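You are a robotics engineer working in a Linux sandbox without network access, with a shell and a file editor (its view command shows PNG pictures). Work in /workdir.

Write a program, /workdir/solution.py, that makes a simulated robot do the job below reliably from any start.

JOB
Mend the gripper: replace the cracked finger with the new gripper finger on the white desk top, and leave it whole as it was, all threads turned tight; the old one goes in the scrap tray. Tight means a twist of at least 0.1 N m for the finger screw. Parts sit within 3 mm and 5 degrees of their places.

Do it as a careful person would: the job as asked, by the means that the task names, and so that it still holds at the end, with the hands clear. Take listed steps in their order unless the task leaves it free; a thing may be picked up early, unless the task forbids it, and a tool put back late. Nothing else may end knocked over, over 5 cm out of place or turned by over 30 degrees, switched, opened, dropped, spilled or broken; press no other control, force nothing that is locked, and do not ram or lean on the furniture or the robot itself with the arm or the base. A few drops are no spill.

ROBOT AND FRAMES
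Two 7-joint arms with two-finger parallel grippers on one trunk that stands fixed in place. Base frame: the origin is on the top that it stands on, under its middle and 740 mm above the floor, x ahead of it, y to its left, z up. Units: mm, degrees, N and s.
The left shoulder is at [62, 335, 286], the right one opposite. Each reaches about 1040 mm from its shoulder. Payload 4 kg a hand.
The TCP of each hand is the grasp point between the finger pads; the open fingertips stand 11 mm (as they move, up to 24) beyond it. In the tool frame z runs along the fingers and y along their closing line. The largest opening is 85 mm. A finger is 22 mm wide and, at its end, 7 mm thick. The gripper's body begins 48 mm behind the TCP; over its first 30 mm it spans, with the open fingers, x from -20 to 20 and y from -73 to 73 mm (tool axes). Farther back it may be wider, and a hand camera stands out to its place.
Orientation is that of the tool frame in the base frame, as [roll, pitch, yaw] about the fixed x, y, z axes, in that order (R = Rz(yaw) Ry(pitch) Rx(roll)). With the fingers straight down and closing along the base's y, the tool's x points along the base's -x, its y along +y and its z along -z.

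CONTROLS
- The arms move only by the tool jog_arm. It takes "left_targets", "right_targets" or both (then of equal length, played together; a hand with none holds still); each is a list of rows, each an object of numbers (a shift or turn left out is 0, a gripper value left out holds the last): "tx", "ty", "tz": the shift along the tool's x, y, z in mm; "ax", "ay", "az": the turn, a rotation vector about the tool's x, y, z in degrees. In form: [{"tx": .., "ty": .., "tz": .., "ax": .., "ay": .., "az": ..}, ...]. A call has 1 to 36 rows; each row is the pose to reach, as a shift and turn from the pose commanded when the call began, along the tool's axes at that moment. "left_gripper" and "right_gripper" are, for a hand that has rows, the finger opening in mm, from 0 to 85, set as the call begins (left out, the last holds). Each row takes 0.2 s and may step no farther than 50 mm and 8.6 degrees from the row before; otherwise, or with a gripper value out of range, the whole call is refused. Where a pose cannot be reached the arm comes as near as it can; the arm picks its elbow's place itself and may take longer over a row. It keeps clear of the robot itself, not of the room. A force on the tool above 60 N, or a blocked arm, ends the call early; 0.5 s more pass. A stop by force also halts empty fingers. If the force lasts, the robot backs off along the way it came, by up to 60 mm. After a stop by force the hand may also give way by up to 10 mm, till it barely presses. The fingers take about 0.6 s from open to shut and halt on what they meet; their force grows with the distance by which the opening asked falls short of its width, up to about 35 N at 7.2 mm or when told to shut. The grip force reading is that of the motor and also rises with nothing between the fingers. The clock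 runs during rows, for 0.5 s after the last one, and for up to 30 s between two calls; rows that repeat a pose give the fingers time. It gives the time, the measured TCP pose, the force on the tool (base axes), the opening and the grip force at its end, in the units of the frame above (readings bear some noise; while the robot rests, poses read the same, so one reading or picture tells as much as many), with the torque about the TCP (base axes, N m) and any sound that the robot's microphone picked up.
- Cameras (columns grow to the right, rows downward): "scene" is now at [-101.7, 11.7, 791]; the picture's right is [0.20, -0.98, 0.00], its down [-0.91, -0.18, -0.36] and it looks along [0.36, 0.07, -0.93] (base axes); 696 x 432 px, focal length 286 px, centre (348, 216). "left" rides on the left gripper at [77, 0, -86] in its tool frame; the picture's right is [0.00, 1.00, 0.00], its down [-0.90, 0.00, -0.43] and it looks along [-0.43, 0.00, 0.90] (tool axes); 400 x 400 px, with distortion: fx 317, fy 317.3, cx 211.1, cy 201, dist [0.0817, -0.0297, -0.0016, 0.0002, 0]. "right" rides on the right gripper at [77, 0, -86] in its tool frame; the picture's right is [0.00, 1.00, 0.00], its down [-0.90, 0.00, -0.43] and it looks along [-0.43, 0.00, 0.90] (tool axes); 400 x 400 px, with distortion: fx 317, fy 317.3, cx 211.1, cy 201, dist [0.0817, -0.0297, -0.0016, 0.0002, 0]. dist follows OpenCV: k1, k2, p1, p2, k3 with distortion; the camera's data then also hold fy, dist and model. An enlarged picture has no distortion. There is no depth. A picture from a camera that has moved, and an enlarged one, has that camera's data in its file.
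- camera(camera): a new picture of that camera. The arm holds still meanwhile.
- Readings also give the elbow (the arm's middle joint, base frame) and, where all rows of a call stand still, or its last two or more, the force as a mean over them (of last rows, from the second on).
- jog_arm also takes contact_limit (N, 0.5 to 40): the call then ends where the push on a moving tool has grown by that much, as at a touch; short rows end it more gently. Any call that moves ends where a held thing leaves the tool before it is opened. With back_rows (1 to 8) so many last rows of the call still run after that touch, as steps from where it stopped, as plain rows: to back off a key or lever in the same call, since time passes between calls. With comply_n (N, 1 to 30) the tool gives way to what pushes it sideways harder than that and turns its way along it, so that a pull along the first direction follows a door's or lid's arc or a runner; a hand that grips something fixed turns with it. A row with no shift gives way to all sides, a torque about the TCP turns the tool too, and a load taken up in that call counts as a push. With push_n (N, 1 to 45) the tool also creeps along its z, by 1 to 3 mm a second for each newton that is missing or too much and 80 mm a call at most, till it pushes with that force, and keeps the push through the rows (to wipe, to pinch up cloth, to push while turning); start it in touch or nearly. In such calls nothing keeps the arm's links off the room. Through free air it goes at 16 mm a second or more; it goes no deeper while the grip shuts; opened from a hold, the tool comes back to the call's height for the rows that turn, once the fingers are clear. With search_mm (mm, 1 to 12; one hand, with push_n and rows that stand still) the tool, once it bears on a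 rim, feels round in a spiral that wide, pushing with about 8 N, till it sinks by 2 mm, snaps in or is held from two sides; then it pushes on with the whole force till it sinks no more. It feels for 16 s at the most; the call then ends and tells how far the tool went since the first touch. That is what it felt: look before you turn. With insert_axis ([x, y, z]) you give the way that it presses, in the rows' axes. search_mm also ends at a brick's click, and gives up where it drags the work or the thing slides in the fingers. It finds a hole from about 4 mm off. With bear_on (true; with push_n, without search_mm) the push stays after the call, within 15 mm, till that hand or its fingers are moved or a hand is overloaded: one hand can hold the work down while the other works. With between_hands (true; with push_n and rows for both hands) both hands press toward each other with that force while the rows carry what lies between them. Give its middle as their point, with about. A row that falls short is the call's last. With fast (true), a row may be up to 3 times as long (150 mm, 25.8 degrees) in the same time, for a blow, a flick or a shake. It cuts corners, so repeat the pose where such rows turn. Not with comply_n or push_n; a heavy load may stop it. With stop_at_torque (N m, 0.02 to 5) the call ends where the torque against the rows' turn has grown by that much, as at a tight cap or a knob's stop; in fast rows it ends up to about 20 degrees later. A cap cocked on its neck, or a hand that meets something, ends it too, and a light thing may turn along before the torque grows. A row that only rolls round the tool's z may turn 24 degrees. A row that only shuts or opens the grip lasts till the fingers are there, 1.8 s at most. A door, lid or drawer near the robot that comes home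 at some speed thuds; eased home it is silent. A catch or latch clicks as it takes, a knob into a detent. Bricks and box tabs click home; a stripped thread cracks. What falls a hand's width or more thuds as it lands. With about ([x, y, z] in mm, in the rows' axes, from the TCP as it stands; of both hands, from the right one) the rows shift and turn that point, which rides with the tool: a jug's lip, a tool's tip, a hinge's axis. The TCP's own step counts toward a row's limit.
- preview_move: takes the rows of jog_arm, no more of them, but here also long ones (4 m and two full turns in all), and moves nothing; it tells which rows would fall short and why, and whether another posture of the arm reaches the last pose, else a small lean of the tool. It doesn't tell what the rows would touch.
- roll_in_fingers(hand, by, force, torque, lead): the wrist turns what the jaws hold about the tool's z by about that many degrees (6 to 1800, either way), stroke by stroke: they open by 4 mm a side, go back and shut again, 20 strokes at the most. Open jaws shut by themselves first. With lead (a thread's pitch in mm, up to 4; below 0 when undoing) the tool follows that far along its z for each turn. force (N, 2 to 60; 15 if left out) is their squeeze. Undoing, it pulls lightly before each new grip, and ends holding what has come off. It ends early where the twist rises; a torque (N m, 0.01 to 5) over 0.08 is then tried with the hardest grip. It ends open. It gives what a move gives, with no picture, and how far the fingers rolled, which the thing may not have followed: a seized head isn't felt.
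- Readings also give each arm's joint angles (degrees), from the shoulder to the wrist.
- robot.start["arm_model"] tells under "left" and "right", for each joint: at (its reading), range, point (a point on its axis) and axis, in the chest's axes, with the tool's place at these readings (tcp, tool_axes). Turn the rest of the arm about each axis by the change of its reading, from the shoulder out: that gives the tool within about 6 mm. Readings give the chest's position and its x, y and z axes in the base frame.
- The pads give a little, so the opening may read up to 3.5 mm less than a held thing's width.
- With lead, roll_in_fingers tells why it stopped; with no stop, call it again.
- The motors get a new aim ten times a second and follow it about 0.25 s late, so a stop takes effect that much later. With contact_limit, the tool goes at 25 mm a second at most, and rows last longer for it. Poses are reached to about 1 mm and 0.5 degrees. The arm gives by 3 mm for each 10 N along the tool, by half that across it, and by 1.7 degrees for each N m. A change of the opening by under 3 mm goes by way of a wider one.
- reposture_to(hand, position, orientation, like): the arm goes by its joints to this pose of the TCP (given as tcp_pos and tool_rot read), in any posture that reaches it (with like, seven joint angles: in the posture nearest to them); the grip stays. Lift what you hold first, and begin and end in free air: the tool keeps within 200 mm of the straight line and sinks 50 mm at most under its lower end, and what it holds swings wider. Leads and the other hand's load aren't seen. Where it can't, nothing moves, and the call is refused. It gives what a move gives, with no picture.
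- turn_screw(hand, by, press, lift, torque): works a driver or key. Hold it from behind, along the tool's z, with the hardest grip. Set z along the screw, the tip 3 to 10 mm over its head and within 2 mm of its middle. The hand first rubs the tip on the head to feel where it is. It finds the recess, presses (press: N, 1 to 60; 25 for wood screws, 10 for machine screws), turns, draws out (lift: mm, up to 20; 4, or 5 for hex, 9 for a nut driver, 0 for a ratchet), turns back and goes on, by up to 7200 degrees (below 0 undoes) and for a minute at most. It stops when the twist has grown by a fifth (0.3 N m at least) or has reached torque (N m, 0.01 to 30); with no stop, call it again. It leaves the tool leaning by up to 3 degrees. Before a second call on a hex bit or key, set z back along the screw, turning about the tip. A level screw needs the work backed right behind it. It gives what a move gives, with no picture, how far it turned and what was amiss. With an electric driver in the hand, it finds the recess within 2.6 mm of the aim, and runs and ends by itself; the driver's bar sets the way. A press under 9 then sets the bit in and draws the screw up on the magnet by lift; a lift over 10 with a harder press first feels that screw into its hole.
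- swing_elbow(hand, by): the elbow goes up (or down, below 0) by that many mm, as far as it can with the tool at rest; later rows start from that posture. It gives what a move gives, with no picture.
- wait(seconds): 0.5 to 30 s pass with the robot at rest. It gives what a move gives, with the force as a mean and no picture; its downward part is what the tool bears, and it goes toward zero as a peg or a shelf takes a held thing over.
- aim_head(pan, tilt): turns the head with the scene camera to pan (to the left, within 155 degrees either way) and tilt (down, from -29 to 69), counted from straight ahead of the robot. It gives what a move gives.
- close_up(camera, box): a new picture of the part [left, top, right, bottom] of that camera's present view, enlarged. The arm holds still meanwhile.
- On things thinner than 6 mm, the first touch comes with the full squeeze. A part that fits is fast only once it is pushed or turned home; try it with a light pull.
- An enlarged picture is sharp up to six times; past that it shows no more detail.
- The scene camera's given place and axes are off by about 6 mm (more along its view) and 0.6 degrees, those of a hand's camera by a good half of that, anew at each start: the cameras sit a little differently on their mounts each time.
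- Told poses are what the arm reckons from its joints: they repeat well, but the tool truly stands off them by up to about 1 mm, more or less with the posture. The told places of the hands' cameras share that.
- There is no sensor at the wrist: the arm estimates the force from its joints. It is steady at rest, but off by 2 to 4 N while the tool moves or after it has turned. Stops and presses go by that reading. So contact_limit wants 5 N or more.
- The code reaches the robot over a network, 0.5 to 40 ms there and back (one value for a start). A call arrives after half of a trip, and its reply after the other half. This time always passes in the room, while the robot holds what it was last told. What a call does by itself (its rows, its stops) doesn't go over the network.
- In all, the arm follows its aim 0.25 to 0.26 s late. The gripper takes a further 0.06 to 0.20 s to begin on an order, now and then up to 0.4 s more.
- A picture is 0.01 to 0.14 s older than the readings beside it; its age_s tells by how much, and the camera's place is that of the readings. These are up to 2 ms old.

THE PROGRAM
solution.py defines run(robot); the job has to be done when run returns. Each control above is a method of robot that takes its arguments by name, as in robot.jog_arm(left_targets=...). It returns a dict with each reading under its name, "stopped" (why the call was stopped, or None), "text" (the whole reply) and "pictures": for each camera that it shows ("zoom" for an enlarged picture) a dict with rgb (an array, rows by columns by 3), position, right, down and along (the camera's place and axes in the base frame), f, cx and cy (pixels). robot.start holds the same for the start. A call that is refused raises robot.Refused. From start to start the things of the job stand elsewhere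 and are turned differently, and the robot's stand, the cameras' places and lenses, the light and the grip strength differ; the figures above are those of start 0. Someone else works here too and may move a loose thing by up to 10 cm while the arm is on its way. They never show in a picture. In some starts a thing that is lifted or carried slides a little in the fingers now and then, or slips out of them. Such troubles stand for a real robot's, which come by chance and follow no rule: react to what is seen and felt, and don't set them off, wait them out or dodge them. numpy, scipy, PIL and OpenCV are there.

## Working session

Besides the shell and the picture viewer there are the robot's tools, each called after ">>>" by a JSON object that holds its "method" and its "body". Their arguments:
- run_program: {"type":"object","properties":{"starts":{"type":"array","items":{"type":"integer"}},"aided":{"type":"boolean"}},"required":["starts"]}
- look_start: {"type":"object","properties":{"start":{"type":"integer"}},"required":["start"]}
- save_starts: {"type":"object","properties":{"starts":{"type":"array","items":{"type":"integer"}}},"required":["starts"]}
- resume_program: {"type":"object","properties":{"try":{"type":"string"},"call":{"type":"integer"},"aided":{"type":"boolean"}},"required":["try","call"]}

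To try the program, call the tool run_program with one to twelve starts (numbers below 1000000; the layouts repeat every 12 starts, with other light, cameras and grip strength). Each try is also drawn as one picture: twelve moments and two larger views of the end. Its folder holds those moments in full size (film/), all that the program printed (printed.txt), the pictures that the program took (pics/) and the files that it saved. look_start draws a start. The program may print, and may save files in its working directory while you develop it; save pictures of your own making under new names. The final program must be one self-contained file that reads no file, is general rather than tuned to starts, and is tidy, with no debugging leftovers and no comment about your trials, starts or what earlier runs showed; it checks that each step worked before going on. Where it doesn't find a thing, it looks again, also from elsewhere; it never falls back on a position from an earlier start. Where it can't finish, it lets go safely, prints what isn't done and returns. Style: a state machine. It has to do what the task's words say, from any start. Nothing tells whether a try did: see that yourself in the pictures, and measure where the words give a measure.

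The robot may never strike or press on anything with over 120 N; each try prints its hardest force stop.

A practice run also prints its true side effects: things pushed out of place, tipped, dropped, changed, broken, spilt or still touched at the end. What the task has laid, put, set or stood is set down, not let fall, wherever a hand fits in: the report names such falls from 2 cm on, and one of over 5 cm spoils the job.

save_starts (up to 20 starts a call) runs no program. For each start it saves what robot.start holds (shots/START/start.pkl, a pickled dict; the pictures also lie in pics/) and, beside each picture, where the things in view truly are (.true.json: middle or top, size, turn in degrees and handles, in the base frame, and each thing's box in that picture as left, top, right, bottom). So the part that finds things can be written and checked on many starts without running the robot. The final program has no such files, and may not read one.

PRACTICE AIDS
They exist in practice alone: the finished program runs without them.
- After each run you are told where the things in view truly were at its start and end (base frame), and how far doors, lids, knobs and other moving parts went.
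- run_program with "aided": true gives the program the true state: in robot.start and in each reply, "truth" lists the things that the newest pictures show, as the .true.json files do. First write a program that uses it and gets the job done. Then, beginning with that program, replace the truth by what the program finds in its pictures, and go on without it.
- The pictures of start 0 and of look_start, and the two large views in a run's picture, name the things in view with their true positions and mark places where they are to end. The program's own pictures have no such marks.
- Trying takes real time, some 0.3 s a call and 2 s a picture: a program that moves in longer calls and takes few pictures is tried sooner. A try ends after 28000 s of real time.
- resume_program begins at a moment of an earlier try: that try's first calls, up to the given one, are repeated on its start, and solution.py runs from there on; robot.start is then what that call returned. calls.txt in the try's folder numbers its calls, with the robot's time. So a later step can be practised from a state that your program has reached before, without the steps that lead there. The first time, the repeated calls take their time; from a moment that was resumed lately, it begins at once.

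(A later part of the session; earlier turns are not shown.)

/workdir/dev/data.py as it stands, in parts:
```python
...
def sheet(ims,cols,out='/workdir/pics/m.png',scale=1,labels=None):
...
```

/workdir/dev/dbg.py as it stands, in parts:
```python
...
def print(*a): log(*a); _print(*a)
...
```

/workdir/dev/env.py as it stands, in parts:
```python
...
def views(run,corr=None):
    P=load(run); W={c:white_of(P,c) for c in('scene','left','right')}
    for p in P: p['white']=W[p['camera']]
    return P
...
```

```bash
cd /workdir; cat src/f_job.py; cat dev/mkdev.sh dev/env.py dev/snap.py dev/spy.py dev/p1.py dev/p2.py
```

```text
# ---------------------------------------------------------------- the job

FINGER_BALLS = np.vstack([balls_along((-22, 0, 4), (22, 0, 4), 3, 14), [[-22, 0, 28, 15]]])
FINGER_OPEN, SCREW_OPEN = 44.0, 24.0        # openings with which a hand comes to these
SCREW_BALLS = np.array([[0, 0, 32, 6.0]])
PINCH = 3.0                 # the pads' middle stands so far from a screw's, away from the upright
STANDING = SHANK - FOOT     # a loose screw's head stands so high over the foot
TRIES = 5


def finger_grasp(azimuth):
    """The tool pose, in a finger's frame, that takes its upright by the sides."""
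    return downward((-24, 0, 75), azimuth)


def pinch(index, azimuth):
    """The tool pose, in a finger's frame, that takes a loose screw by its head."""
    return downward(HOLES[index] + (PINCH, 0, FINGERTIP + 2), azimuth)


class Job:
    """The state machine. Each state does one step, checks it and returns the name of the next state."""

    def __init__(self, robot):
        self.bench = Bench(robot)
        self.driver = Screwdriver(self.bench)
        self.state = "rise"
        self.pending = None         # the state that waits for the screwdriver to be fetched or put back
        self.grasp = None           # how the finger or screw in hand is held
        self.place = None           # where the old finger is to stand in the tray
        self.heights = [SEATED, SEATED]     # of the screwdriver's tip over the foot, in each screw
        self.undone, self.moved, self.tight = set(), set(), set()

    def run(self):
        while self.state != "done":
            try:
                self.state = getattr(self, self.state)()
            except Trouble as trouble:
                print(f"{self.state}: {trouble}")
                raise

    def holder(self, thing):
        return next(hand for hand in self.bench.hands if hand.held == thing)

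    def detour(self, state):
        """Turns to the screwdriver, to come back to the present state afterwards."""
        self.pending = self.state
        return state

    # getting to know the bench

    def rise(self):
        hands = self.bench.hands
        for hand in hands:
            hand.move(raised(hand.aim, max(0, hand.home[2, 3] - hand.aim[2, 3])))
        for hand in sorted(hands, key=lambda hand: -abs(hand.pose[1, 3])):
            hand.travel(hand.home, hand.plan([hand.home])[1][0])
        return "survey"

    def survey(self):
        bench = self.bench
        bench.link.call("aim_head", pan=0, tilt=69)
        panorama = bench.head.panorama(DESK_CORNERS)
        for eye in bench.eyes.values():
            eye.wide()
        for thing in ("seat", "tray", "new finger", "screwdriver"):
            if thing not in bench.places:
                bench.search(thing, panorama)
        return "calibrate"

    def calibrate(self):
        bench = self.bench
        for hand in sorted(bench.hands, key=lambda hand: norm(bench.places["screwdriver"][:3, 3] - hand.arm.shoulder)):
            if hand not in bench.seats:
                bench.calibrate(hand)
        if not bench.seats:
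            raise Trouble("no hand reaches the cracked finger")
        return "undo_screws"

    # the screwdriver

    def pick_driver(self):
        self.driver.pick_up([(min(each.cost for each in self.driver.work_options(hand)), hand.other)
                             for hand in self.bench.seats])
        return "pass_driver"

    def pass_driver(self):
        self.driver.pass_on()
        return self.pending

    def pass_driver_back(self):
        self.driver.pass_back()
        return "lay_driver"

    def lay_driver(self):
        self.driver.lay_down()
        return self.pending

    # the old finger

    def undo_screws(self):
        if not self.driver.hand:
            return self.detour("pick_driver")
        self.driver.measure()
        for index in sorted({0, 1} - self.undone):
            self.driver.undo(index, self.heights)
            self.undone.add(index)
        return "take_old_finger"

    def take_finger(self, thing, hand, pose, grasp):
        hand.move(raised(pose @ grasp, 25))
        hand.move(pose @ grasp, step=12)
        hand.take(thing, (19, 27), moved_balls(inverse(grasp), FINGER_BALLS))
        self.grasp = grasp

    def set_down(self, hand, at):
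        """Lowers the held finger until it bears, and lets it go; returns how far above its aim it stood."""
        hand.move(raised(at, 14), step=25)
        short = hand.press(raised(at, -2), 10) - 2
        hand.move(raised(hand.pose, -0.5))
        hand.release(FINGER_OPEN)
        hand.move(raised(at, 60))
        return short

    def take_old_finger(self):
        bench = self.bench

        def options(tray):
            for hand, seat in bench.seats.items():
                for azimuth, swing in itertools.product((0, 180), range(-180, 180, 30)):
                    grasp = finger_grasp(azimuth)
                    place = level((*tray[:2, 3], TRAY_FLOOR), heading(seat[:3, 0]) + swing)
                    poses = [raised(place @ grasp, 130), place @ grasp, place @ pinch(0, azimuth),
                             raised(seat @ grasp, 80), seat @ grasp, seat @ pinch(0, azimuth)]
                    yield option(hand, poses, hand.busy + abs(swing) / 120 + azimuth / 180, (grasp, place),
                                 opening=FINGER_OPEN, load=NOTHING, ignore=["seat", "tray"])

        best = bench.approach("tray", options, FINGER_OPEN)
        if best.hand.held:
            return self.detour("pass_driver_back")
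        hand, (grasp, place) = best.hand, best.detail
        self.place = level((*bench.places["tray"][:2, 3], TRAY_FLOOR), heading(place[:3, 0]))
        hand.go(best.poses[3], np.roll(best.joints, 3, 0))
        at = bench.seats[hand] @ grasp
        self.take_finger("old finger", hand, bench.seats[hand], grasp)
        if hand.press(raised(at, 14), 12) > 4:
            hand.move(at, step=3)
            hand.release(FINGER_OPEN)
            hand.move(raised(at, 80))
            self.undone.clear()
            raise Trouble("a screw still holds the cracked finger")
        hand.move(raised(at, 80), step=20)
        return "scrap_old_finger"

    def scrap_old_finger(self):
        hand, at = self.holder("old finger"), self.place @ self.grasp
        best = cheapest([option(hand, [raised(at, 110), at], load=NOTHING, ignore=["tray"])], "the tray")
        hand.go(best.poses[0], best.joints)
        print("short", self.set_down(hand, at))
        self.bench.note("old finger", self.place)
        return "take_new_finger"

    # the new finger

    def sight_foot(self, hand, pose, rise, width, leeway):
        """Looks at a finger's two holes or screws from above; returns their places and how clear they are."""
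        middles = HOLES + (0, 0, rise)
        options = [option(hand, [above], distance(hand.pose, above) / 100)
                   for azimuth in (-100, -50, 0, 50, 100) for above in [pose @ downward((9, 0, 112), azimuth)]]
        best = cheapest(options, "look at the finger")
        hand.go(best.poses[0], best.joints)
        view = self.bench.view(hand, apply(pose, middles.mean(0)), 24 + leeway)
        return find_circles(view, pose, middles, width, leeway)

    def take_new_finger(self):
        bench = self.bench

        def options(finger):
            for hand, seat in bench.seats.items():
                for azimuth in (0, 180):
                    grasp = finger_grasp(azimuth)
                    here = option(hand, [raised(finger @ grasp, 130), finger @ grasp], opening=FINGER_OPEN,
                                  load=NOTHING, ignore=["new finger"])
                    yield here._replace(cost=here.cost + self.at_seat(hand, grasp).cost + hand.busy + azimuth / 360, detail=grasp)

        best = bench.approach("new finger", options, FINGER_OPEN)
        if best.hand.held:
            return self.detour("pass_driver_back")
        hand, grasp, seen = best.hand, best.detail, bench.places["new finger"]
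        hand.move(raised(seen @ grasp, 50))
        if not bench.spot("new finger", bench.view(hand, apply(seen, (0, 0, 30)), 60)) or distance(seen, bench.places["new finger"]) > 12:
            raise Trouble("the new finger has been moved")
        self.take_finger("new finger", hand, bench.places["new finger"], grasp)
        bench.lifted("new finger")
        hand.move(raised(hand.aim, 100), step=20)
        return "fit_new_finger"

    def at_seat(self, hand, grasp):
        """The way of the hand to the seat, from above."""
        at = self.bench.seats[hand] @ grasp
        return option(hand, [raised(at, 150 - grasp[2, 3]), at], opening=FINGER_OPEN, load=NOTHING, ignore=["seat"])

    def fit_new_finger(self):
        hand = self.holder("new finger")
        there = cheapest([self.at_seat(hand, self.grasp)], "the seat")
        hand.go(there.poses[0], there.joints)
        print("short", self.set_down(hand, there.poses[1]))
        self.fitter = hand
        return "align_new_finger"

    def align_new_finger(self):
        hand, grasp = self.fitter, self.grasp
        seat = self.bench.seats[hand]
        for _ in range(6):
            holes, clearness = self.sight_foot(hand, seat, 0, HOLE_WIDTH, 5)
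            print("holes", apply(inverse(seat), holes) - HOLES, clearness)
            if clearness.min() < 0.2:
                raise Trouble("the new finger's holes are not to be seen")
            if norm(holes - apply(seat, HOLES)).max() < 0.6:
                return "take_screw"
            finger = level(holes.mean(0), heading(holes[0] - holes[1])) @ frame(-HOLES.mean(0))
            hand.travel(raised(finger @ grasp, 40), self.at_seat(hand, grasp).joints[0])
            self.take_finger("new finger", hand, finger, grasp)
            held = inverse(finger) @ hand.pose
            hand.move(raised(seat @ held, 2))
            hand.press(raised(seat @ held, -1.5), 10)
            hand.release(FINGER_OPEN)
            hand.move(raised(hand.aim, 40))
        raise Trouble("the new finger does not come to lie over the threads")

    # the screws

    def take_screw(self):
        bench = self.bench
        index = min({0, 1} - self.moved)

        def options(finger):
            for hand in bench.seats:
                for azimuth in (0, 180):
                    grasp = pinch(index, azimuth)
                    here = option(hand, [raised(finger @ grasp, 150), finger @ grasp], opening=SCREW_OPEN, load=NOTHING,
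                                  ignore=["old finger", "tray"])
                    yield here._replace(cost=here.cost + self.at_seat(hand, grasp).cost + hand.busy + azimuth / 90, detail=grasp)

        best = bench.approach("old finger", options, SCREW_OPEN)
        if best.hand.held:
            return self.detour("pass_driver_back")
        hand, grasp, finger = best.hand, best.detail, bench.places["old finger"]
        heads, clearness = self.sight_foot(hand, finger, STANDING + HEAD_RIM, HEAD_WIDTH, 4)
        print("heads", apply(inverse(finger), heads) - HOLES, clearness)
        if clearness[index] < 0.25:
            raise Trouble("a screw is missing from the old finger")
        offset = heads[index] - apply(finger, HOLES[index] + (0, 0, STANDING + HEAD_RIM))
        at = frame(offset) @ finger @ grasp
        hand.travel(raised(at, 80), best.joints[0])
        hand.move(raised(at, 16))
        hand.move(at, step=6)
        hand.take("screw", (6, 13), SCREW_BALLS)
        self.grasp = grasp @ shift(x=difference(at, hand.pose)[0][0])
        hand.move(raised(hand.aim, 16), step=8)
        hand.move(raised(at, 100), step=25)
        return "set_screw"

    def set_screw(self):
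        hand, index = self.holder("screw"), min({0, 1} - self.moved)
        there = cheapest([self.at_seat(hand, self.grasp)], "the seat")
        hand.go(there.poses[0], there.joints)
        at = there.poses[1]
        hand.move(raised(at, 14), step=25)
        for across, along in ((0, 0), (0, 0.9), (0, -0.9), (0.8, 0), (-0.8, 0), (0, 1.8), (0, -1.8), (0, 2.7), (0, -2.7)):
            aim = at @ shift(along, across)
            hand.move(raised(aim, FOOT + 2.5))
            short = hand.press(raised(aim, FOOT - 3), 9)
            print("try", along, across, short)
            if short < 1.4:
                break
        else:
            raise Trouble("the screw does not find its hole")
        print("in", hand.press(raised(aim, -2), 9) - 2)
        hand.move(hand.pose)
        hand.release(SCREW_OPEN)
        hand.move(raised(aim, 90))
        self.moved.add(index)
        self.heights[index] = LOOSE
        return "tighten_screws" if len(self.moved) == 2 else "take_screw"

    def tighten_screws(self):
        if not self.driver.hand:
            return self.detour("pick_driver")
        self.driver.measure()
        for index, until in ((1, LOOSE - 2), (0, -np.inf), (1, -np.inf)):
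            if index not in self.tight and self.heights[index] > until and self.driver.run_in(index, self.heights, until):
                self.tight.add(index)
        return "inspect"

    def inspect(self):
        if self.driver.hand:
            return self.detour("pass_driver_back")
        for hand in self.bench.hands:
            hand.park(hand.other.body())
        return "done"


def run(robot):
    Job(robot).run()
#!/bin/bash
# usage: mkdev.sh [snapshot.pkl|-] [extra files]
cd /workdir; S=$1; shift
echo "" > /tmp/res.py
if [ -n "$S" ] && [ "$S" != "-" ]; then python3 -c "
import base64,zlib;print('RESUME=%r'%base64.b64encode(zlib.compress(open('$S','rb').read())).decode())" > /tmp/res.py; fi
dev/mk.sh dev/dbg.py dev/rec.py dev/snap.py dev/spy.py /tmp/res.py "$@"
import sys; sys.path.insert(0,'/workdir/dev')
import glob as _g
for _f in sorted(_g.glob('/workdir/src/*.py')): exec(compile(open(_f).read(),_f,'exec'))
from data import *
np.set_printoptions(precision=2,suppress=True,linewidth=190)
def tool(p,h=None):
    h=h or p['camera']; r=p['readings']; return frame(r[h+'_tcp_pos'],Rotation.from_euler('xyz',r[h+'_tool_rot'],degrees=True).as_matrix())
def white_of(P,cam):
    W=[]
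    for p in P:
        if p['camera']==cam and p['f']<400:
            rgb=p['rgb'].reshape(-1,3).astype(np.float32)+4; b=rgb[rgb[:,1]>=np.percentile(rgb[:,1],70)]; W.append(np.median(b/b[:,1:2],axis=0))
    return np.median(W,axis=0) if W else np.float32([1.05,1,0.9])
def views(run,corr=None):
    P=load(run); W={c:white_of(P,c) for c in('scene','left','right')}
    for p in P: p['white']=W[p['camera']]
    return P
def V(p,c=np.eye(4)): return View(p,c,p['white'])

# ---- snapshots for resume_program (development only)
import pickle,io,base64,zlib,traceback,time as _time
class _P(pickle.Pickler):
    def persistent_id(s,o):
        if o is s.robot: return 'robot'
        if isinstance(o,type) and globals().get(o.__name__) is o and o.__module__==Hand.__module__: return o.__name__
class _U(pickle.Unpickler):
    def persistent_load(s,k): return s.robot if k=='robot' else globals()[k]
def _snap(job):
    L=job.bench.link; L.readings.pop('pictures',None); f=io.BytesIO(); p=_P(f); p.robot=L.robot; p.dump(job)
    open('snap_%04d_%s.pkl'%(getattr(L,'n',0),job.state),'wb').write(f.getvalue())
def _wrap(name):
    f=getattr(Job,name)
    def g(self):
        L=self.bench.link
        if self.state==name:
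            print('== %s call %d t %.0f cpu %.0f'%(name,getattr(L,'n',0),L.readings['time_s'],_time.process_time())); L.tag=name; _snap(self)
            if name in STOP_AT: return 'done'
        return f(self)
    setattr(Job,name,g)
STOP_AT=(); RESUME=None; PATCH=None
for _n,_f in list(vars(Job).items()):
    if callable(_f) and getattr(_f,'__code__',None) and _f.__code__.co_argcount==1 and _n not in('run',): _wrap(_n)
def run(robot):
    if RESUME:
        u=_U(io.BytesIO(zlib.decompress(base64.b64decode(RESUME)))); u.robot=robot; job=u.load(); job.bench.link.readings.update(robot.start)
    else: job=Job(robot)
    if PATCH: PATCH(job)
    try: job.run()
    except Exception: print(traceback.format_exc()[-900:])
    print('end call',job.bench.link.n,'t',job.bench.link.readings['time_s'])

# ---- logs of inner results (development only)
def _spy(cls,name,show):
    f=getattr(cls,name)
    def g(self,*a,**k):
        r=f(self,*a,**k)
        try: show(self,r,*a,**k)
        except Exception as e: log('spy',name,repr(e))
        return r
    setattr(cls,name,g)
def _pp(p): return '%s yaw %.1f tilt %.0f'%(p[:3,3].round(1),heading(p[:3,0]),np.degrees(np.arccos(np.clip(p[2,2],-1,1))))
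_spy(Bench,'candidates',lambda s,r,thing,view: log('CAND',thing,[(round(float(a),2),_pp(b)) for a,b in r[:3]]))
_spy(Bench,'calibrate',lambda s,r,h: print('CAL',h.name,_pp(s.seats[h]) if h in s.seats else None,np.r_[difference(np.eye(4),s.eyes[h].correction)]))
_spy(Screwdriver,'measure',lambda s,r: print('TIP',s.tip,'azimuth',s.azimuth))
_spy(Screwdriver,'aim_at',lambda s,r,i,rise: print('AIM',i,apply(inverse(s.bench.seats[s.hand]),r)-HOLES[i]))
_spy(Screwdriver,'stroke',lambda s,r,*a,**k: log('STROKE h %.2f'%r[0],'stop',r[1],'torque',s.hand.reading('wrist_torque')))
_spy(Screwdriver,'meeting',lambda s,r,*a: log('MEET',r[0].cost,r[1].cost,r[0].poses[1][:3,3],r[1].poses[1][:3,2]))
_spy(Hand,'press',lambda s,r,*a: log('PRESS short %.2f'%r))
exec(open('/workdir/dev/env.py').read())
import time
class Fake:
    start=pickle.load(open('/workdir/shots/1/start.pkl','rb'))
def bench_for(k):
    J=Job(Fake); b=J.bench; C,N,Dr,H,T=LAYOUTS[k]
    b.note('seat',level((*C[:2],74),C[2])); b.note('new finger',level((*N[:2],0),N[2])); b.note('tray',level((*T[:2],0),T[2]))
    b.note('screwdriver',level((*Dr[:2],13),Dr[2])@shift(-12)@turn(y=3)@shift(-90))
    for h in b.hands:
        b.seats[h]=b.places['seat']; b.link.readings[h.name+'_joint angles']=h.plan([h.home])[1][0]
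    return J,b
if __name__=='__main__':
  for k in range(12):
    J,b=bench_for(k); d=J.driver; t=time.time()
    W={h.name:min(d.work_options(h),key=lambda o:o.cost) for h in b.hands}; P={h.name:min(d.desk_options(h,b.places['screwdriver']),key=lambda o:o.cost) for h in b.hands}
    A=min(b.hands,key=lambda h:P[h.name].cost+W[h.other.name].cost)
    print(k,'work',{n:(round(o.cost,1),round(o.detail)) for n,o in W.items()},'pick',{n:round(o.cost,1) for n,o in P.items()},A.name,difference(downward((0,0,0),0),P[A.name].detail)[1].round(),round(time.time()-t,1),end=' ')
    try:
        t=time.time(); n,r=d.meeting(A,P[A.name].detail); print('meet',round(n.cost,1),round(r.cost,1),n.poses[1][:3,3].round(),r.poses[1][:3,2],round(time.time()-t,1))
    except Trouble as e: print(e)
exec(open('/workdir/dev/p1.py').read().split("if __name__")[0])
import sys
def why(h,b,poses,opening,load=NOTHING,ignore=()):
    joints=h.arm.postures(np.array(poses)); st=h.arm.strain(joints).max(0)+np.repeat(SWIVELS**2*2,4)
    cost,j=h.plan(poses,opening=opening,load=load,ignore=ignore)
    if not np.isfinite(cost): j=joints[:,np.argmin(st)]
    tb=h.tool_balls(opening,load); c,r=h.arm.balls(j,tb)
    out=[]
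    normals,offsets=b.room.free_ground()
    H=c[...,2]; outside=(c[...,:2]@normals.T-offsets).max(-1)
    G={'funnel':np.maximum(H-LOW_ROOM,0.9*(95+0.45*H-outside)),'desk':H+25,'sides':np.minimum(c[...,1]-b.room.sides[0],b.room.sides[1]-c[...,1])}
    for n,boxes in list(b.room.things.items())+[('mastb',MAST_BOXES)]:
        if n in ignore: continue
        for i,(pose,half) in enumerate(boxes): G[n+str(i)]=norm(np.maximum(np.abs(apply(inverse(pose),c))-half,0))
    for n,balls in (('mast',MAST_BALLS),('ocol',h.other.arm.column),('oup',h.other.arm.upright),('own',h.arm.column)):
        G[n]=(norm(c[...,None,:]-balls[:,:3])-balls[:,3]).min(-1)
    G['own'][...,:8]=999
    L=sorted(((g-r).min(),n,np.unravel_index((g-r).argmin(),g.shape)) for n,g in G.items())[:3]
    return 'cost %.1f strain %.1f'%(cost,h.arm.strain(j).max()),[(np.round(float(g)),n,tuple(map(int,i))) for g,n,i in L],j[-1].round()
if __name__=='__main__':
  for k in (3,5,6,7,9,2):
    J,b=bench_for(k); d=J.driver
    for h in b.hands:
        os=sorted(d.desk_options(h,b.places['screwdriver']),key=lambda o:o.cost)
        for o in os[:1]+[next(d.desk_options(h,b.places['screwdriver']))]:
            print(k,h.name,difference(downward((0,0,0),0),o.detail)[1].round(),round(o.cost,1),*why(h,b,o.poses,46,ignore=['screwdriver']))
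```

```bash
cd /workdir; cat dev/data.py dev/dbg.py dev/rec.py dev/t1.py dev/mk.sh dev/sub.py; ls runs | tail -20; ls runs/038_start39; cat runs/038_start39/printed.txt; cat runs/038_start43/printed.txt
```

```text
import pickle,glob,cv2,numpy as np
LAYOUTS=[((110,69,90),(174,-121,86),(191,181,179),(248,50,54),(44,-176,39)),
((190,-69,-90),(44,112,-66),(209,-229,-33),(91,-64,-70),(213,232,-92)),
((190,-269,-90),(116,-109,-176),(189,-438,-2),(82,-191,-54),(246,14,-85)),
((190,-269,-90),(309,-158,-145),(110,-446,-23),(76,-143,-81),(211,25,62)),
((190,-169,-90),(113,12,-32),(261,-330,-7),(13,-127,-108),(238,148,-106)),
((190,-69,-90),(79,186,-1),(239,-158,26),(69,-147,-59),(242,201,-80)),
((190,-169,-90),(126,57,-124),(226,-271,-25),(19,-166,-121),(253,94,113)),
((140,-119,-90),(83,78,-1),(91,-221,4),(12,-115,-110),(208,186,-101)),
((410,169,90),(530,-202,33),(408,358,-173),(564,54,64),(370,-132,91)),
((190,-69,-90),(98,194,15),(210,-186,-13),(91,98,-104),(243,173,-105)),
((110,69,90),(193,-88,64),(233,220,-148),(266,-21,93),(41,-184,-178)),
((110,69,90),(222,-95,-131),(226,225,161),(244,67,103),(53,-170,95))]   # cracked, new, driver, holder, tray
def load(run):
    out=[]
    with open(f'/workdir/runs/{run}/rec.pkl','rb') as f:
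        while True:
            try: p=pickle.load(f)
            except EOFError: break
            p['rgb']=np.ascontiguousarray(cv2.imdecode(np.frombuffer(p.pop('png'),np.uint8),1)[...,::-1]); p['run']=run; p['layout']=int(run.split('start')[1])%12; out.append(p)
    return out
def runs(pat='03[56]_*'): return sorted((r.split('/')[-2] for r in glob.glob(f'/workdir/runs/{pat}/rec.pkl')),key=lambda r:(int(r.split('start')[1])%12,r))
def sheet(ims,cols,out='/workdir/pics/m.png',scale=1,labels=None):
    ims=[np.ascontiguousarray(i) if i.ndim==3 else np.dstack([i]*3) for i in ims]
    if scale!=1: ims=[cv2.resize(i,None,fx=scale,fy=scale,interpolation=cv2.INTER_AREA if scale<1 else cv2.INTER_CUBIC) for i in ims]
    h=max(i.shape[0] for i in ims); w=max(i.shape[1] for i in ims); W=np.zeros((h*((len(ims)+cols-1)//cols),w*cols,3),np.uint8)
    for k,i in enumerate(ims):
        i=i.copy()
        if labels: cv2.putText(i,str(labels[k]),(2,12),0,.4,(0,255,255))
        W[k//cols*h:k//cols*h+i.shape[0],k%cols*w:k%cols*w+i.shape[1]]=i
    cv2.imwrite(out,W[...,::-1])

# ---- development only
np.set_printoptions(precision=2,suppress=True,linewidth=190)
_call=Link.call
_print=print
def log(*a):
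    with open('log.txt','a') as f: _print(*a,file=f)
def print(*a): log(*a); _print(*a)
def _logged(self,control,**k):
    self.n=getattr(self,'n',0)+1
    try: o=_call(self,control,**k)
    except Trouble as t:
        self.n-=1; print('   REFUSED',control,t); raise
    h=k.get('hand') or ('left' if 'left_targets' in k else 'right' if 'right_targets' in k else None)
    if control=='preview_move': log(self.n,control,o['text'][:300]); return o
    if h and h+'_tcp_pos' in o:
        extra=[l for l in o['text'].split('\n') if not any(l.startswith(p) for p in('left_','right_','time_s','chest','head pan','truth','left joints','right joints','stopped in'))]
        log(' ',self.n,control[:5],'t',o['time_s'],h[0],o[h+'_tcp_pos'],o[h+'_tool_rot'],'F',o[h+'_wrist_force'],'op',o[h+'_opening'],o[h+'_grasp_force'],'q',[round(x) for x in o[h+'_joint angles']],('like '+str([round(x) for x in k['like']])) if 'like' in k else '','STOP '+o['stopped'][:110] if o['stopped'] else '',extra or '')
    else: log(' ',self.n,control,k.get('camera',''),'t',o.get('time_s'))
    return o
Link.call=_logged
def truth(link,name): return [t for t in link.readings.get('truth',[]) if name in t['name']]

# ---- recording of pictures with the truth (development only)
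import pickle
_rec=[]
_call2=Link.call
def _recorded(self,control,**k):
    o=_call2(self,control,**k)
    if control in('close_up','camera'):
        key='zoom' if control=='close_up' else k['camera']; p=dict(o['pictures'][key])
        p['png']=cv2.imencode('.png',p.pop('rgb')[...,::-1])[1].tobytes()
        p.update(tag=getattr(self,'tag',''),camera=k['camera'],control=control,truth=o.get('truth'),n=getattr(self,'n',0),
                 readings={a:b for a,b in self.readings.items() if a.startswith(('left_','right_','time'))})
        with open('rec.pkl','ab') as f: pickle.dump(p,f)
    return o
Link.call=_recorded
exec(open('/workdir/dev/env.py').read())
import re,sys
def calls(run):
    out=[]
    for l in open(f'/workdir/runs/{run}/log.txt'):
        m=re.match(r'\s+(\d+) (\w+) t ([\d.]+) (\w) (\[.*?\]) (\[.*?\]) F (\[.*?\])',l)
        if m: out.append(('call',int(m[1]),frame(eval(m[5]),Rotation.from_euler('xyz',eval(m[6]),degrees=True).as_matrix()),np.array(eval(m[7])),m[4]))
        elif l.startswith(('TIP','AIM','STROKE','CAL')): out.append((l.split()[0],l))
    return out
def vec(l): return np.array(re.search(r'\[(.*?)\]',l)[1].split(),float)
for run in sys.argv[1:]:
    C=calls(run); seats={}; tip=None; place=None; rows=[]
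    def flush():
        if rows:
            R=np.array(rows); print('  start: mean',R[:,:2].mean(0),'sd',R[:,:2].std(0),' end: mean',R[:,3:5].mean(0),'sd',R[:,3:5].std(0))
            for r in R:
                if r[2]-r[5]>1.6 or r[5]>np.median(R[:,5])+3 or 1 in (len(R)<12,): print('     ',r)
        rows.clear()
    for i,c in enumerate(C):
        if c[0]=='CAL' and 'None' not in c[1]: seats[c[1].split()[1][0]]=level(vec(c[1]),float(c[1].split('yaw')[1].split()[0]))
        if c[0]=='TIP': tip=vec(c[1]); h=C[i-1][4]
        if c[0]=='AIM': flush(); place=apply(seats[h],HOLES[int(c[1].split()[1])]+vec(c[1])); print(run,c[1].strip(),place)
        if c[0]=='STROKE': rows.append(np.r_[apply(C[i-2][2],tip)-place,apply(C[i-1][2],tip)-place])
    flush()
#!/bin/bash
# usage: mk.sh extra files... ; builds solution.py from all of src + given files
cd /workdir; cat src/*.py "$@" > solution.py; python3 -m py_compile solution.py
def sub(path,a,b):
    path='/workdir/src/'+path if '/' not in path else path
    s=open(path).read(); assert s.count(a)==1,(path,a,s.count(a)); open(path,'w').write(s.replace(a,b))
035_start24
035_start25
035_start26
035_start29
036_start27
036_start28
036_start30
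036_start31
036_start32
036_start33
036_start34
036_start35
037_start37
037_start39
037_start43
037_start47
038_start37
038_start39
038_start43
038_start47
calls.txt
film
film.png
log.txt
pics
printed.txt
rec.pkl
snap_0000_rise.pkl
snap_0004_survey.pkl
snap_0014_calibrate.pkl
snap_0027_pick_driver.pkl
snap_0027_undo_screws.pkl
snap_0037_pass_driver.pkl
snap_0048_undo_screws.pkl
solution.py
== rise call 0 t 0 cpu 0
== survey call 4 t 17 cpu 1
== calibrate call 14 t 19 cpu 1
CAL right None [0. 0. 0. 0. 0. 0.]
CAL left [ 190.2 -268.4   74. ] yaw -89.9 tilt 0 [-1.91  0.83 -4.44 -0.23 -0.48 -0.14]
== undo_screws call 27 t 43 cpu 2
== pick_driver call 27 t 43 cpu 2
== pass_driver call 37 t 62 cpu 3
== undo_screws call 48 t 87 cpu 3
undo_screws: the screwdriver's tip cannot be made out
Traceback (most recent call last):
  File "solution.py", line 1575, in run
    try: job.run()
         ~~~~~~~^^
  File "solution.py", line 1240, in run
    self.state = getattr(self, self.state)()
                 ~~~~~~~~~~~~~~~~~~~~~~~~~^^
  File "solution.py", line 1565, in g
    return f(self)
  File "solution.py", line 1307, in undo_screws
    self.driver.measure()
    ~~~~~~~~~~~~~~~~~~~^^
  File "solution.py", line 1583, in g
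    r=f(self,*a,**k)
  File "solution.py", line 1129, in measure
    self.sight = self.sight_tip(best)
                 ~~~~~~~~~~~~~~^^^^^^
  File "solution.py", line 1121, in sight_tip
    raise Trouble("the screwdriver's tip cannot be made out")
<run_path>.Trouble: the screwdriver's tip cannot be made out

end call 55 t 99.2
== rise call 0 t 0 cpu 1
== survey call 4 t 19 cpu 1
== calibrate call 12 t 20 cpu 1
CAL right [ 139.8 -119.4   74. ] yaw -89.8 tilt 0 [ 1.6  -2.53 -7.65 -0.08 -0.03 -0.16]
CAL left [ 140.6 -119.1   74. ] yaw -90.0 tilt 0 [ 0.28 -4.95 -3.65  0.03  0.    0.14]
== undo_screws call 37 t 78 cpu 4
== pick_driver call 37 t 78 cpu 4
== pass_driver call 47 t 99 cpu 5
== undo_screws call 57 t 128 cpu 5
TIP [  1.42   0.84 155.89] azimuth 10.179463582517599
AIM 0 [ 0.08 -0.22  0.  ]
AIM 1 [0.46 0.03 0.  ]
== take_old_finger call 159 t 426 cpu 6
take_old_finger: no arm can reach to the tray
Traceback (most recent call last):
  File "solution.py", line 1575, in run
    try: job.run()
         ~~~~~~~^^
  File "solution.py", line 1240, in run
    self.state = getattr(self, self.state)()
                 ~~~~~~~~~~~~~~~~~~~~~~~~~^^
  File "solution.py", line 1565, in g
    return f(self)
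  File "solution.py", line 1341, in take_old_finger
    best = bench.approach("tray", options, FINGER_OPEN)
  File "solution.py", line 886, in approach
    best = cheapest(options_for(planned), f"the {thing}")
  File "solution.py", line 786, in cheapest
    raise Trouble(f"no arm can reach to {purpose}")
<run_path>.Trouble: no arm can reach to the tray

end call 159 t 426.4
```

View /workdir/start0/pics/000_scene.png

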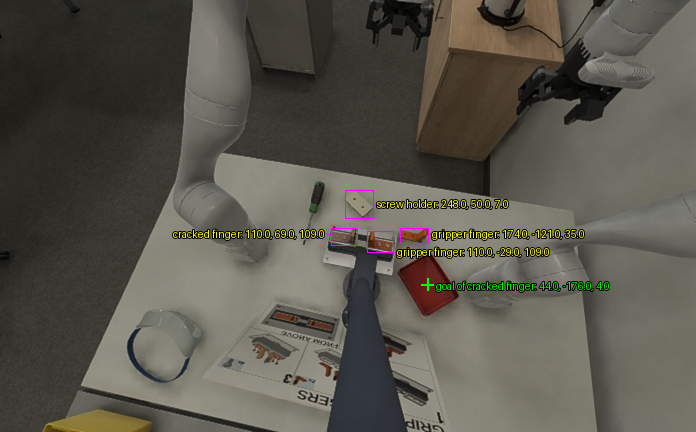

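```bash
cd /workdir; cat > /tmp/a.py <<'E'
exec(open('/workdir/dev/env.py').read())
P=views('038_start39'); Q=[p for p in P if p['tag']=='undo_screws']
print(len(Q),[p['n'] for p in Q])
sheet([p['rgb'] for p in Q],4)
E
python3 /tmp/a.py; tail -22 runs/038_start39/log.txt | head -12 | cut -c1-220; grep -n "CAL\|CAND" runs/038_start39/log.txt | cut -c1-200
```

```text
2 [53, 55]
Traceback (most recent call last):
  File "solution.py", line 1575, in run
    try: job.run()
         ~~~~~~~^^
  File "solution.py", line 1240, in run
    self.state = getattr(self, self.state)()
                 ~~~~~~~~~~~~~~~~~~~~~~~~~^^
  File "solution.py", line 1565, in g
    return f(self)
  File "solution.py", line 1307, in undo_screws
    self.driver.measure()
    ~~~~~~~~~~~~~~~~~~~^^
15:CAND seat [(0.98, '[ 182.2 -269.7   74. ] yaw -91.5 tilt 0'), (0.44, '[336.3 -81.8  74. ] yaw 40.9 tilt 0'), (0.31, '[ 332.8 -173.7   74. ] yaw 148.8 tilt 0')]
16:CAND tray [(0.98, '[205.8  22.1   0. ] yaw 61.3 tilt 0')]
17:CAND new finger [(0.97, '[ 302.7 -158.8    0. ] yaw -144.1 tilt 0'), (0.67, '[ 473.5 -321.1   32. ] yaw 129.4 tilt 90'), (0.66, '[ 443.9 -228.6   32. ] yaw 144.8 tilt 90')]
18:CAND screwdriver [(0.0, '[  79.  -480.2   17.7] yaw 130.7 tilt 3')]
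20:CAND screwdriver []
22:CAND screwdriver [(1.0, '[  15.2 -400.    17.7] yaw -25.7 tilt 3')]
24:CAL right None [0. 0. 0. 0. 0. 0.]
38:CAL left [ 190.2 -268.4   74. ] yaw -89.9 tilt 0 [-1.91  0.83 -4.44 -0.23 -0.48 -0.14]
45:CAND screwdriver [(1.0, '[  14.6 -402.3   17.7] yaw -24.5 tilt 3')]
48:CAND screwdriver [(0.91, '[  16.3 -401.    17.7] yaw -25.1 tilt 3')]
```

View /workdir/pics/m.png

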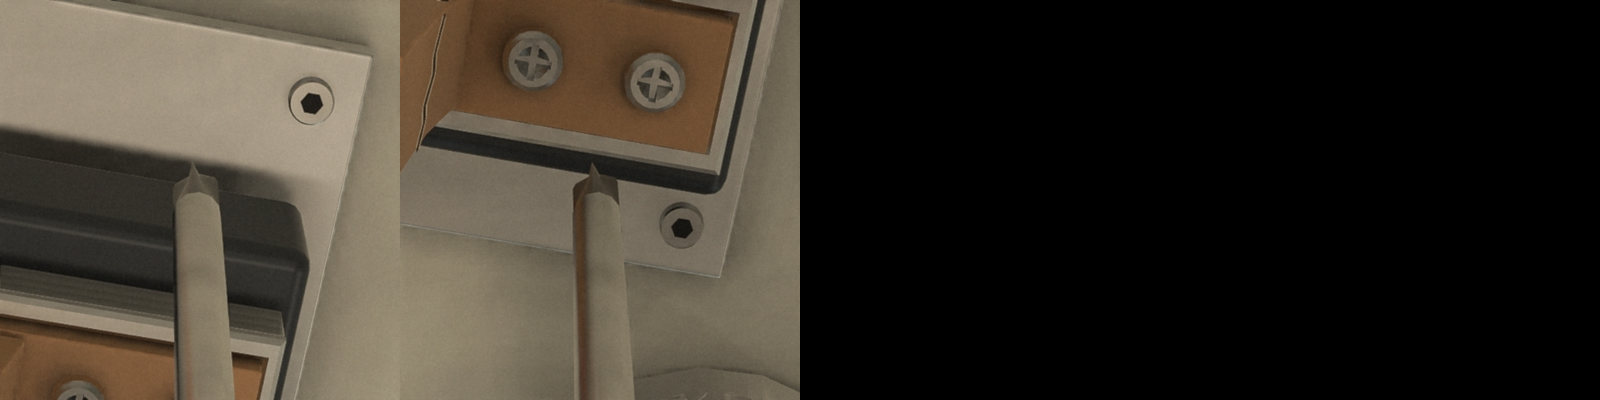

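```bash
cd /workdir; cat > /tmp/a.py <<'E'
exec(open('/workdir/dev/env.py').read())
ims=[];L=[]
for r in ('038_start37','038_start43','038_start47','037_start39'):
    P=views(r); Q=[p for p in P if p['tag']=='undo_screws']
    print(r,len(Q),[p['n'] for p in Q])
    ims+=[p['rgb'] for p in Q[:4]]+[np.zeros((400,400,3),np.uint8)]*(4-len(Q[:4]))
sheet(ims,4)
E
python3 /tmp/a.py
```

```text
038_start37 3 [64, 66, 74]
038_start43 4 [62, 64, 72, 118]
038_start47 4 [64, 66, 74, 120]
037_start39 0 []
```

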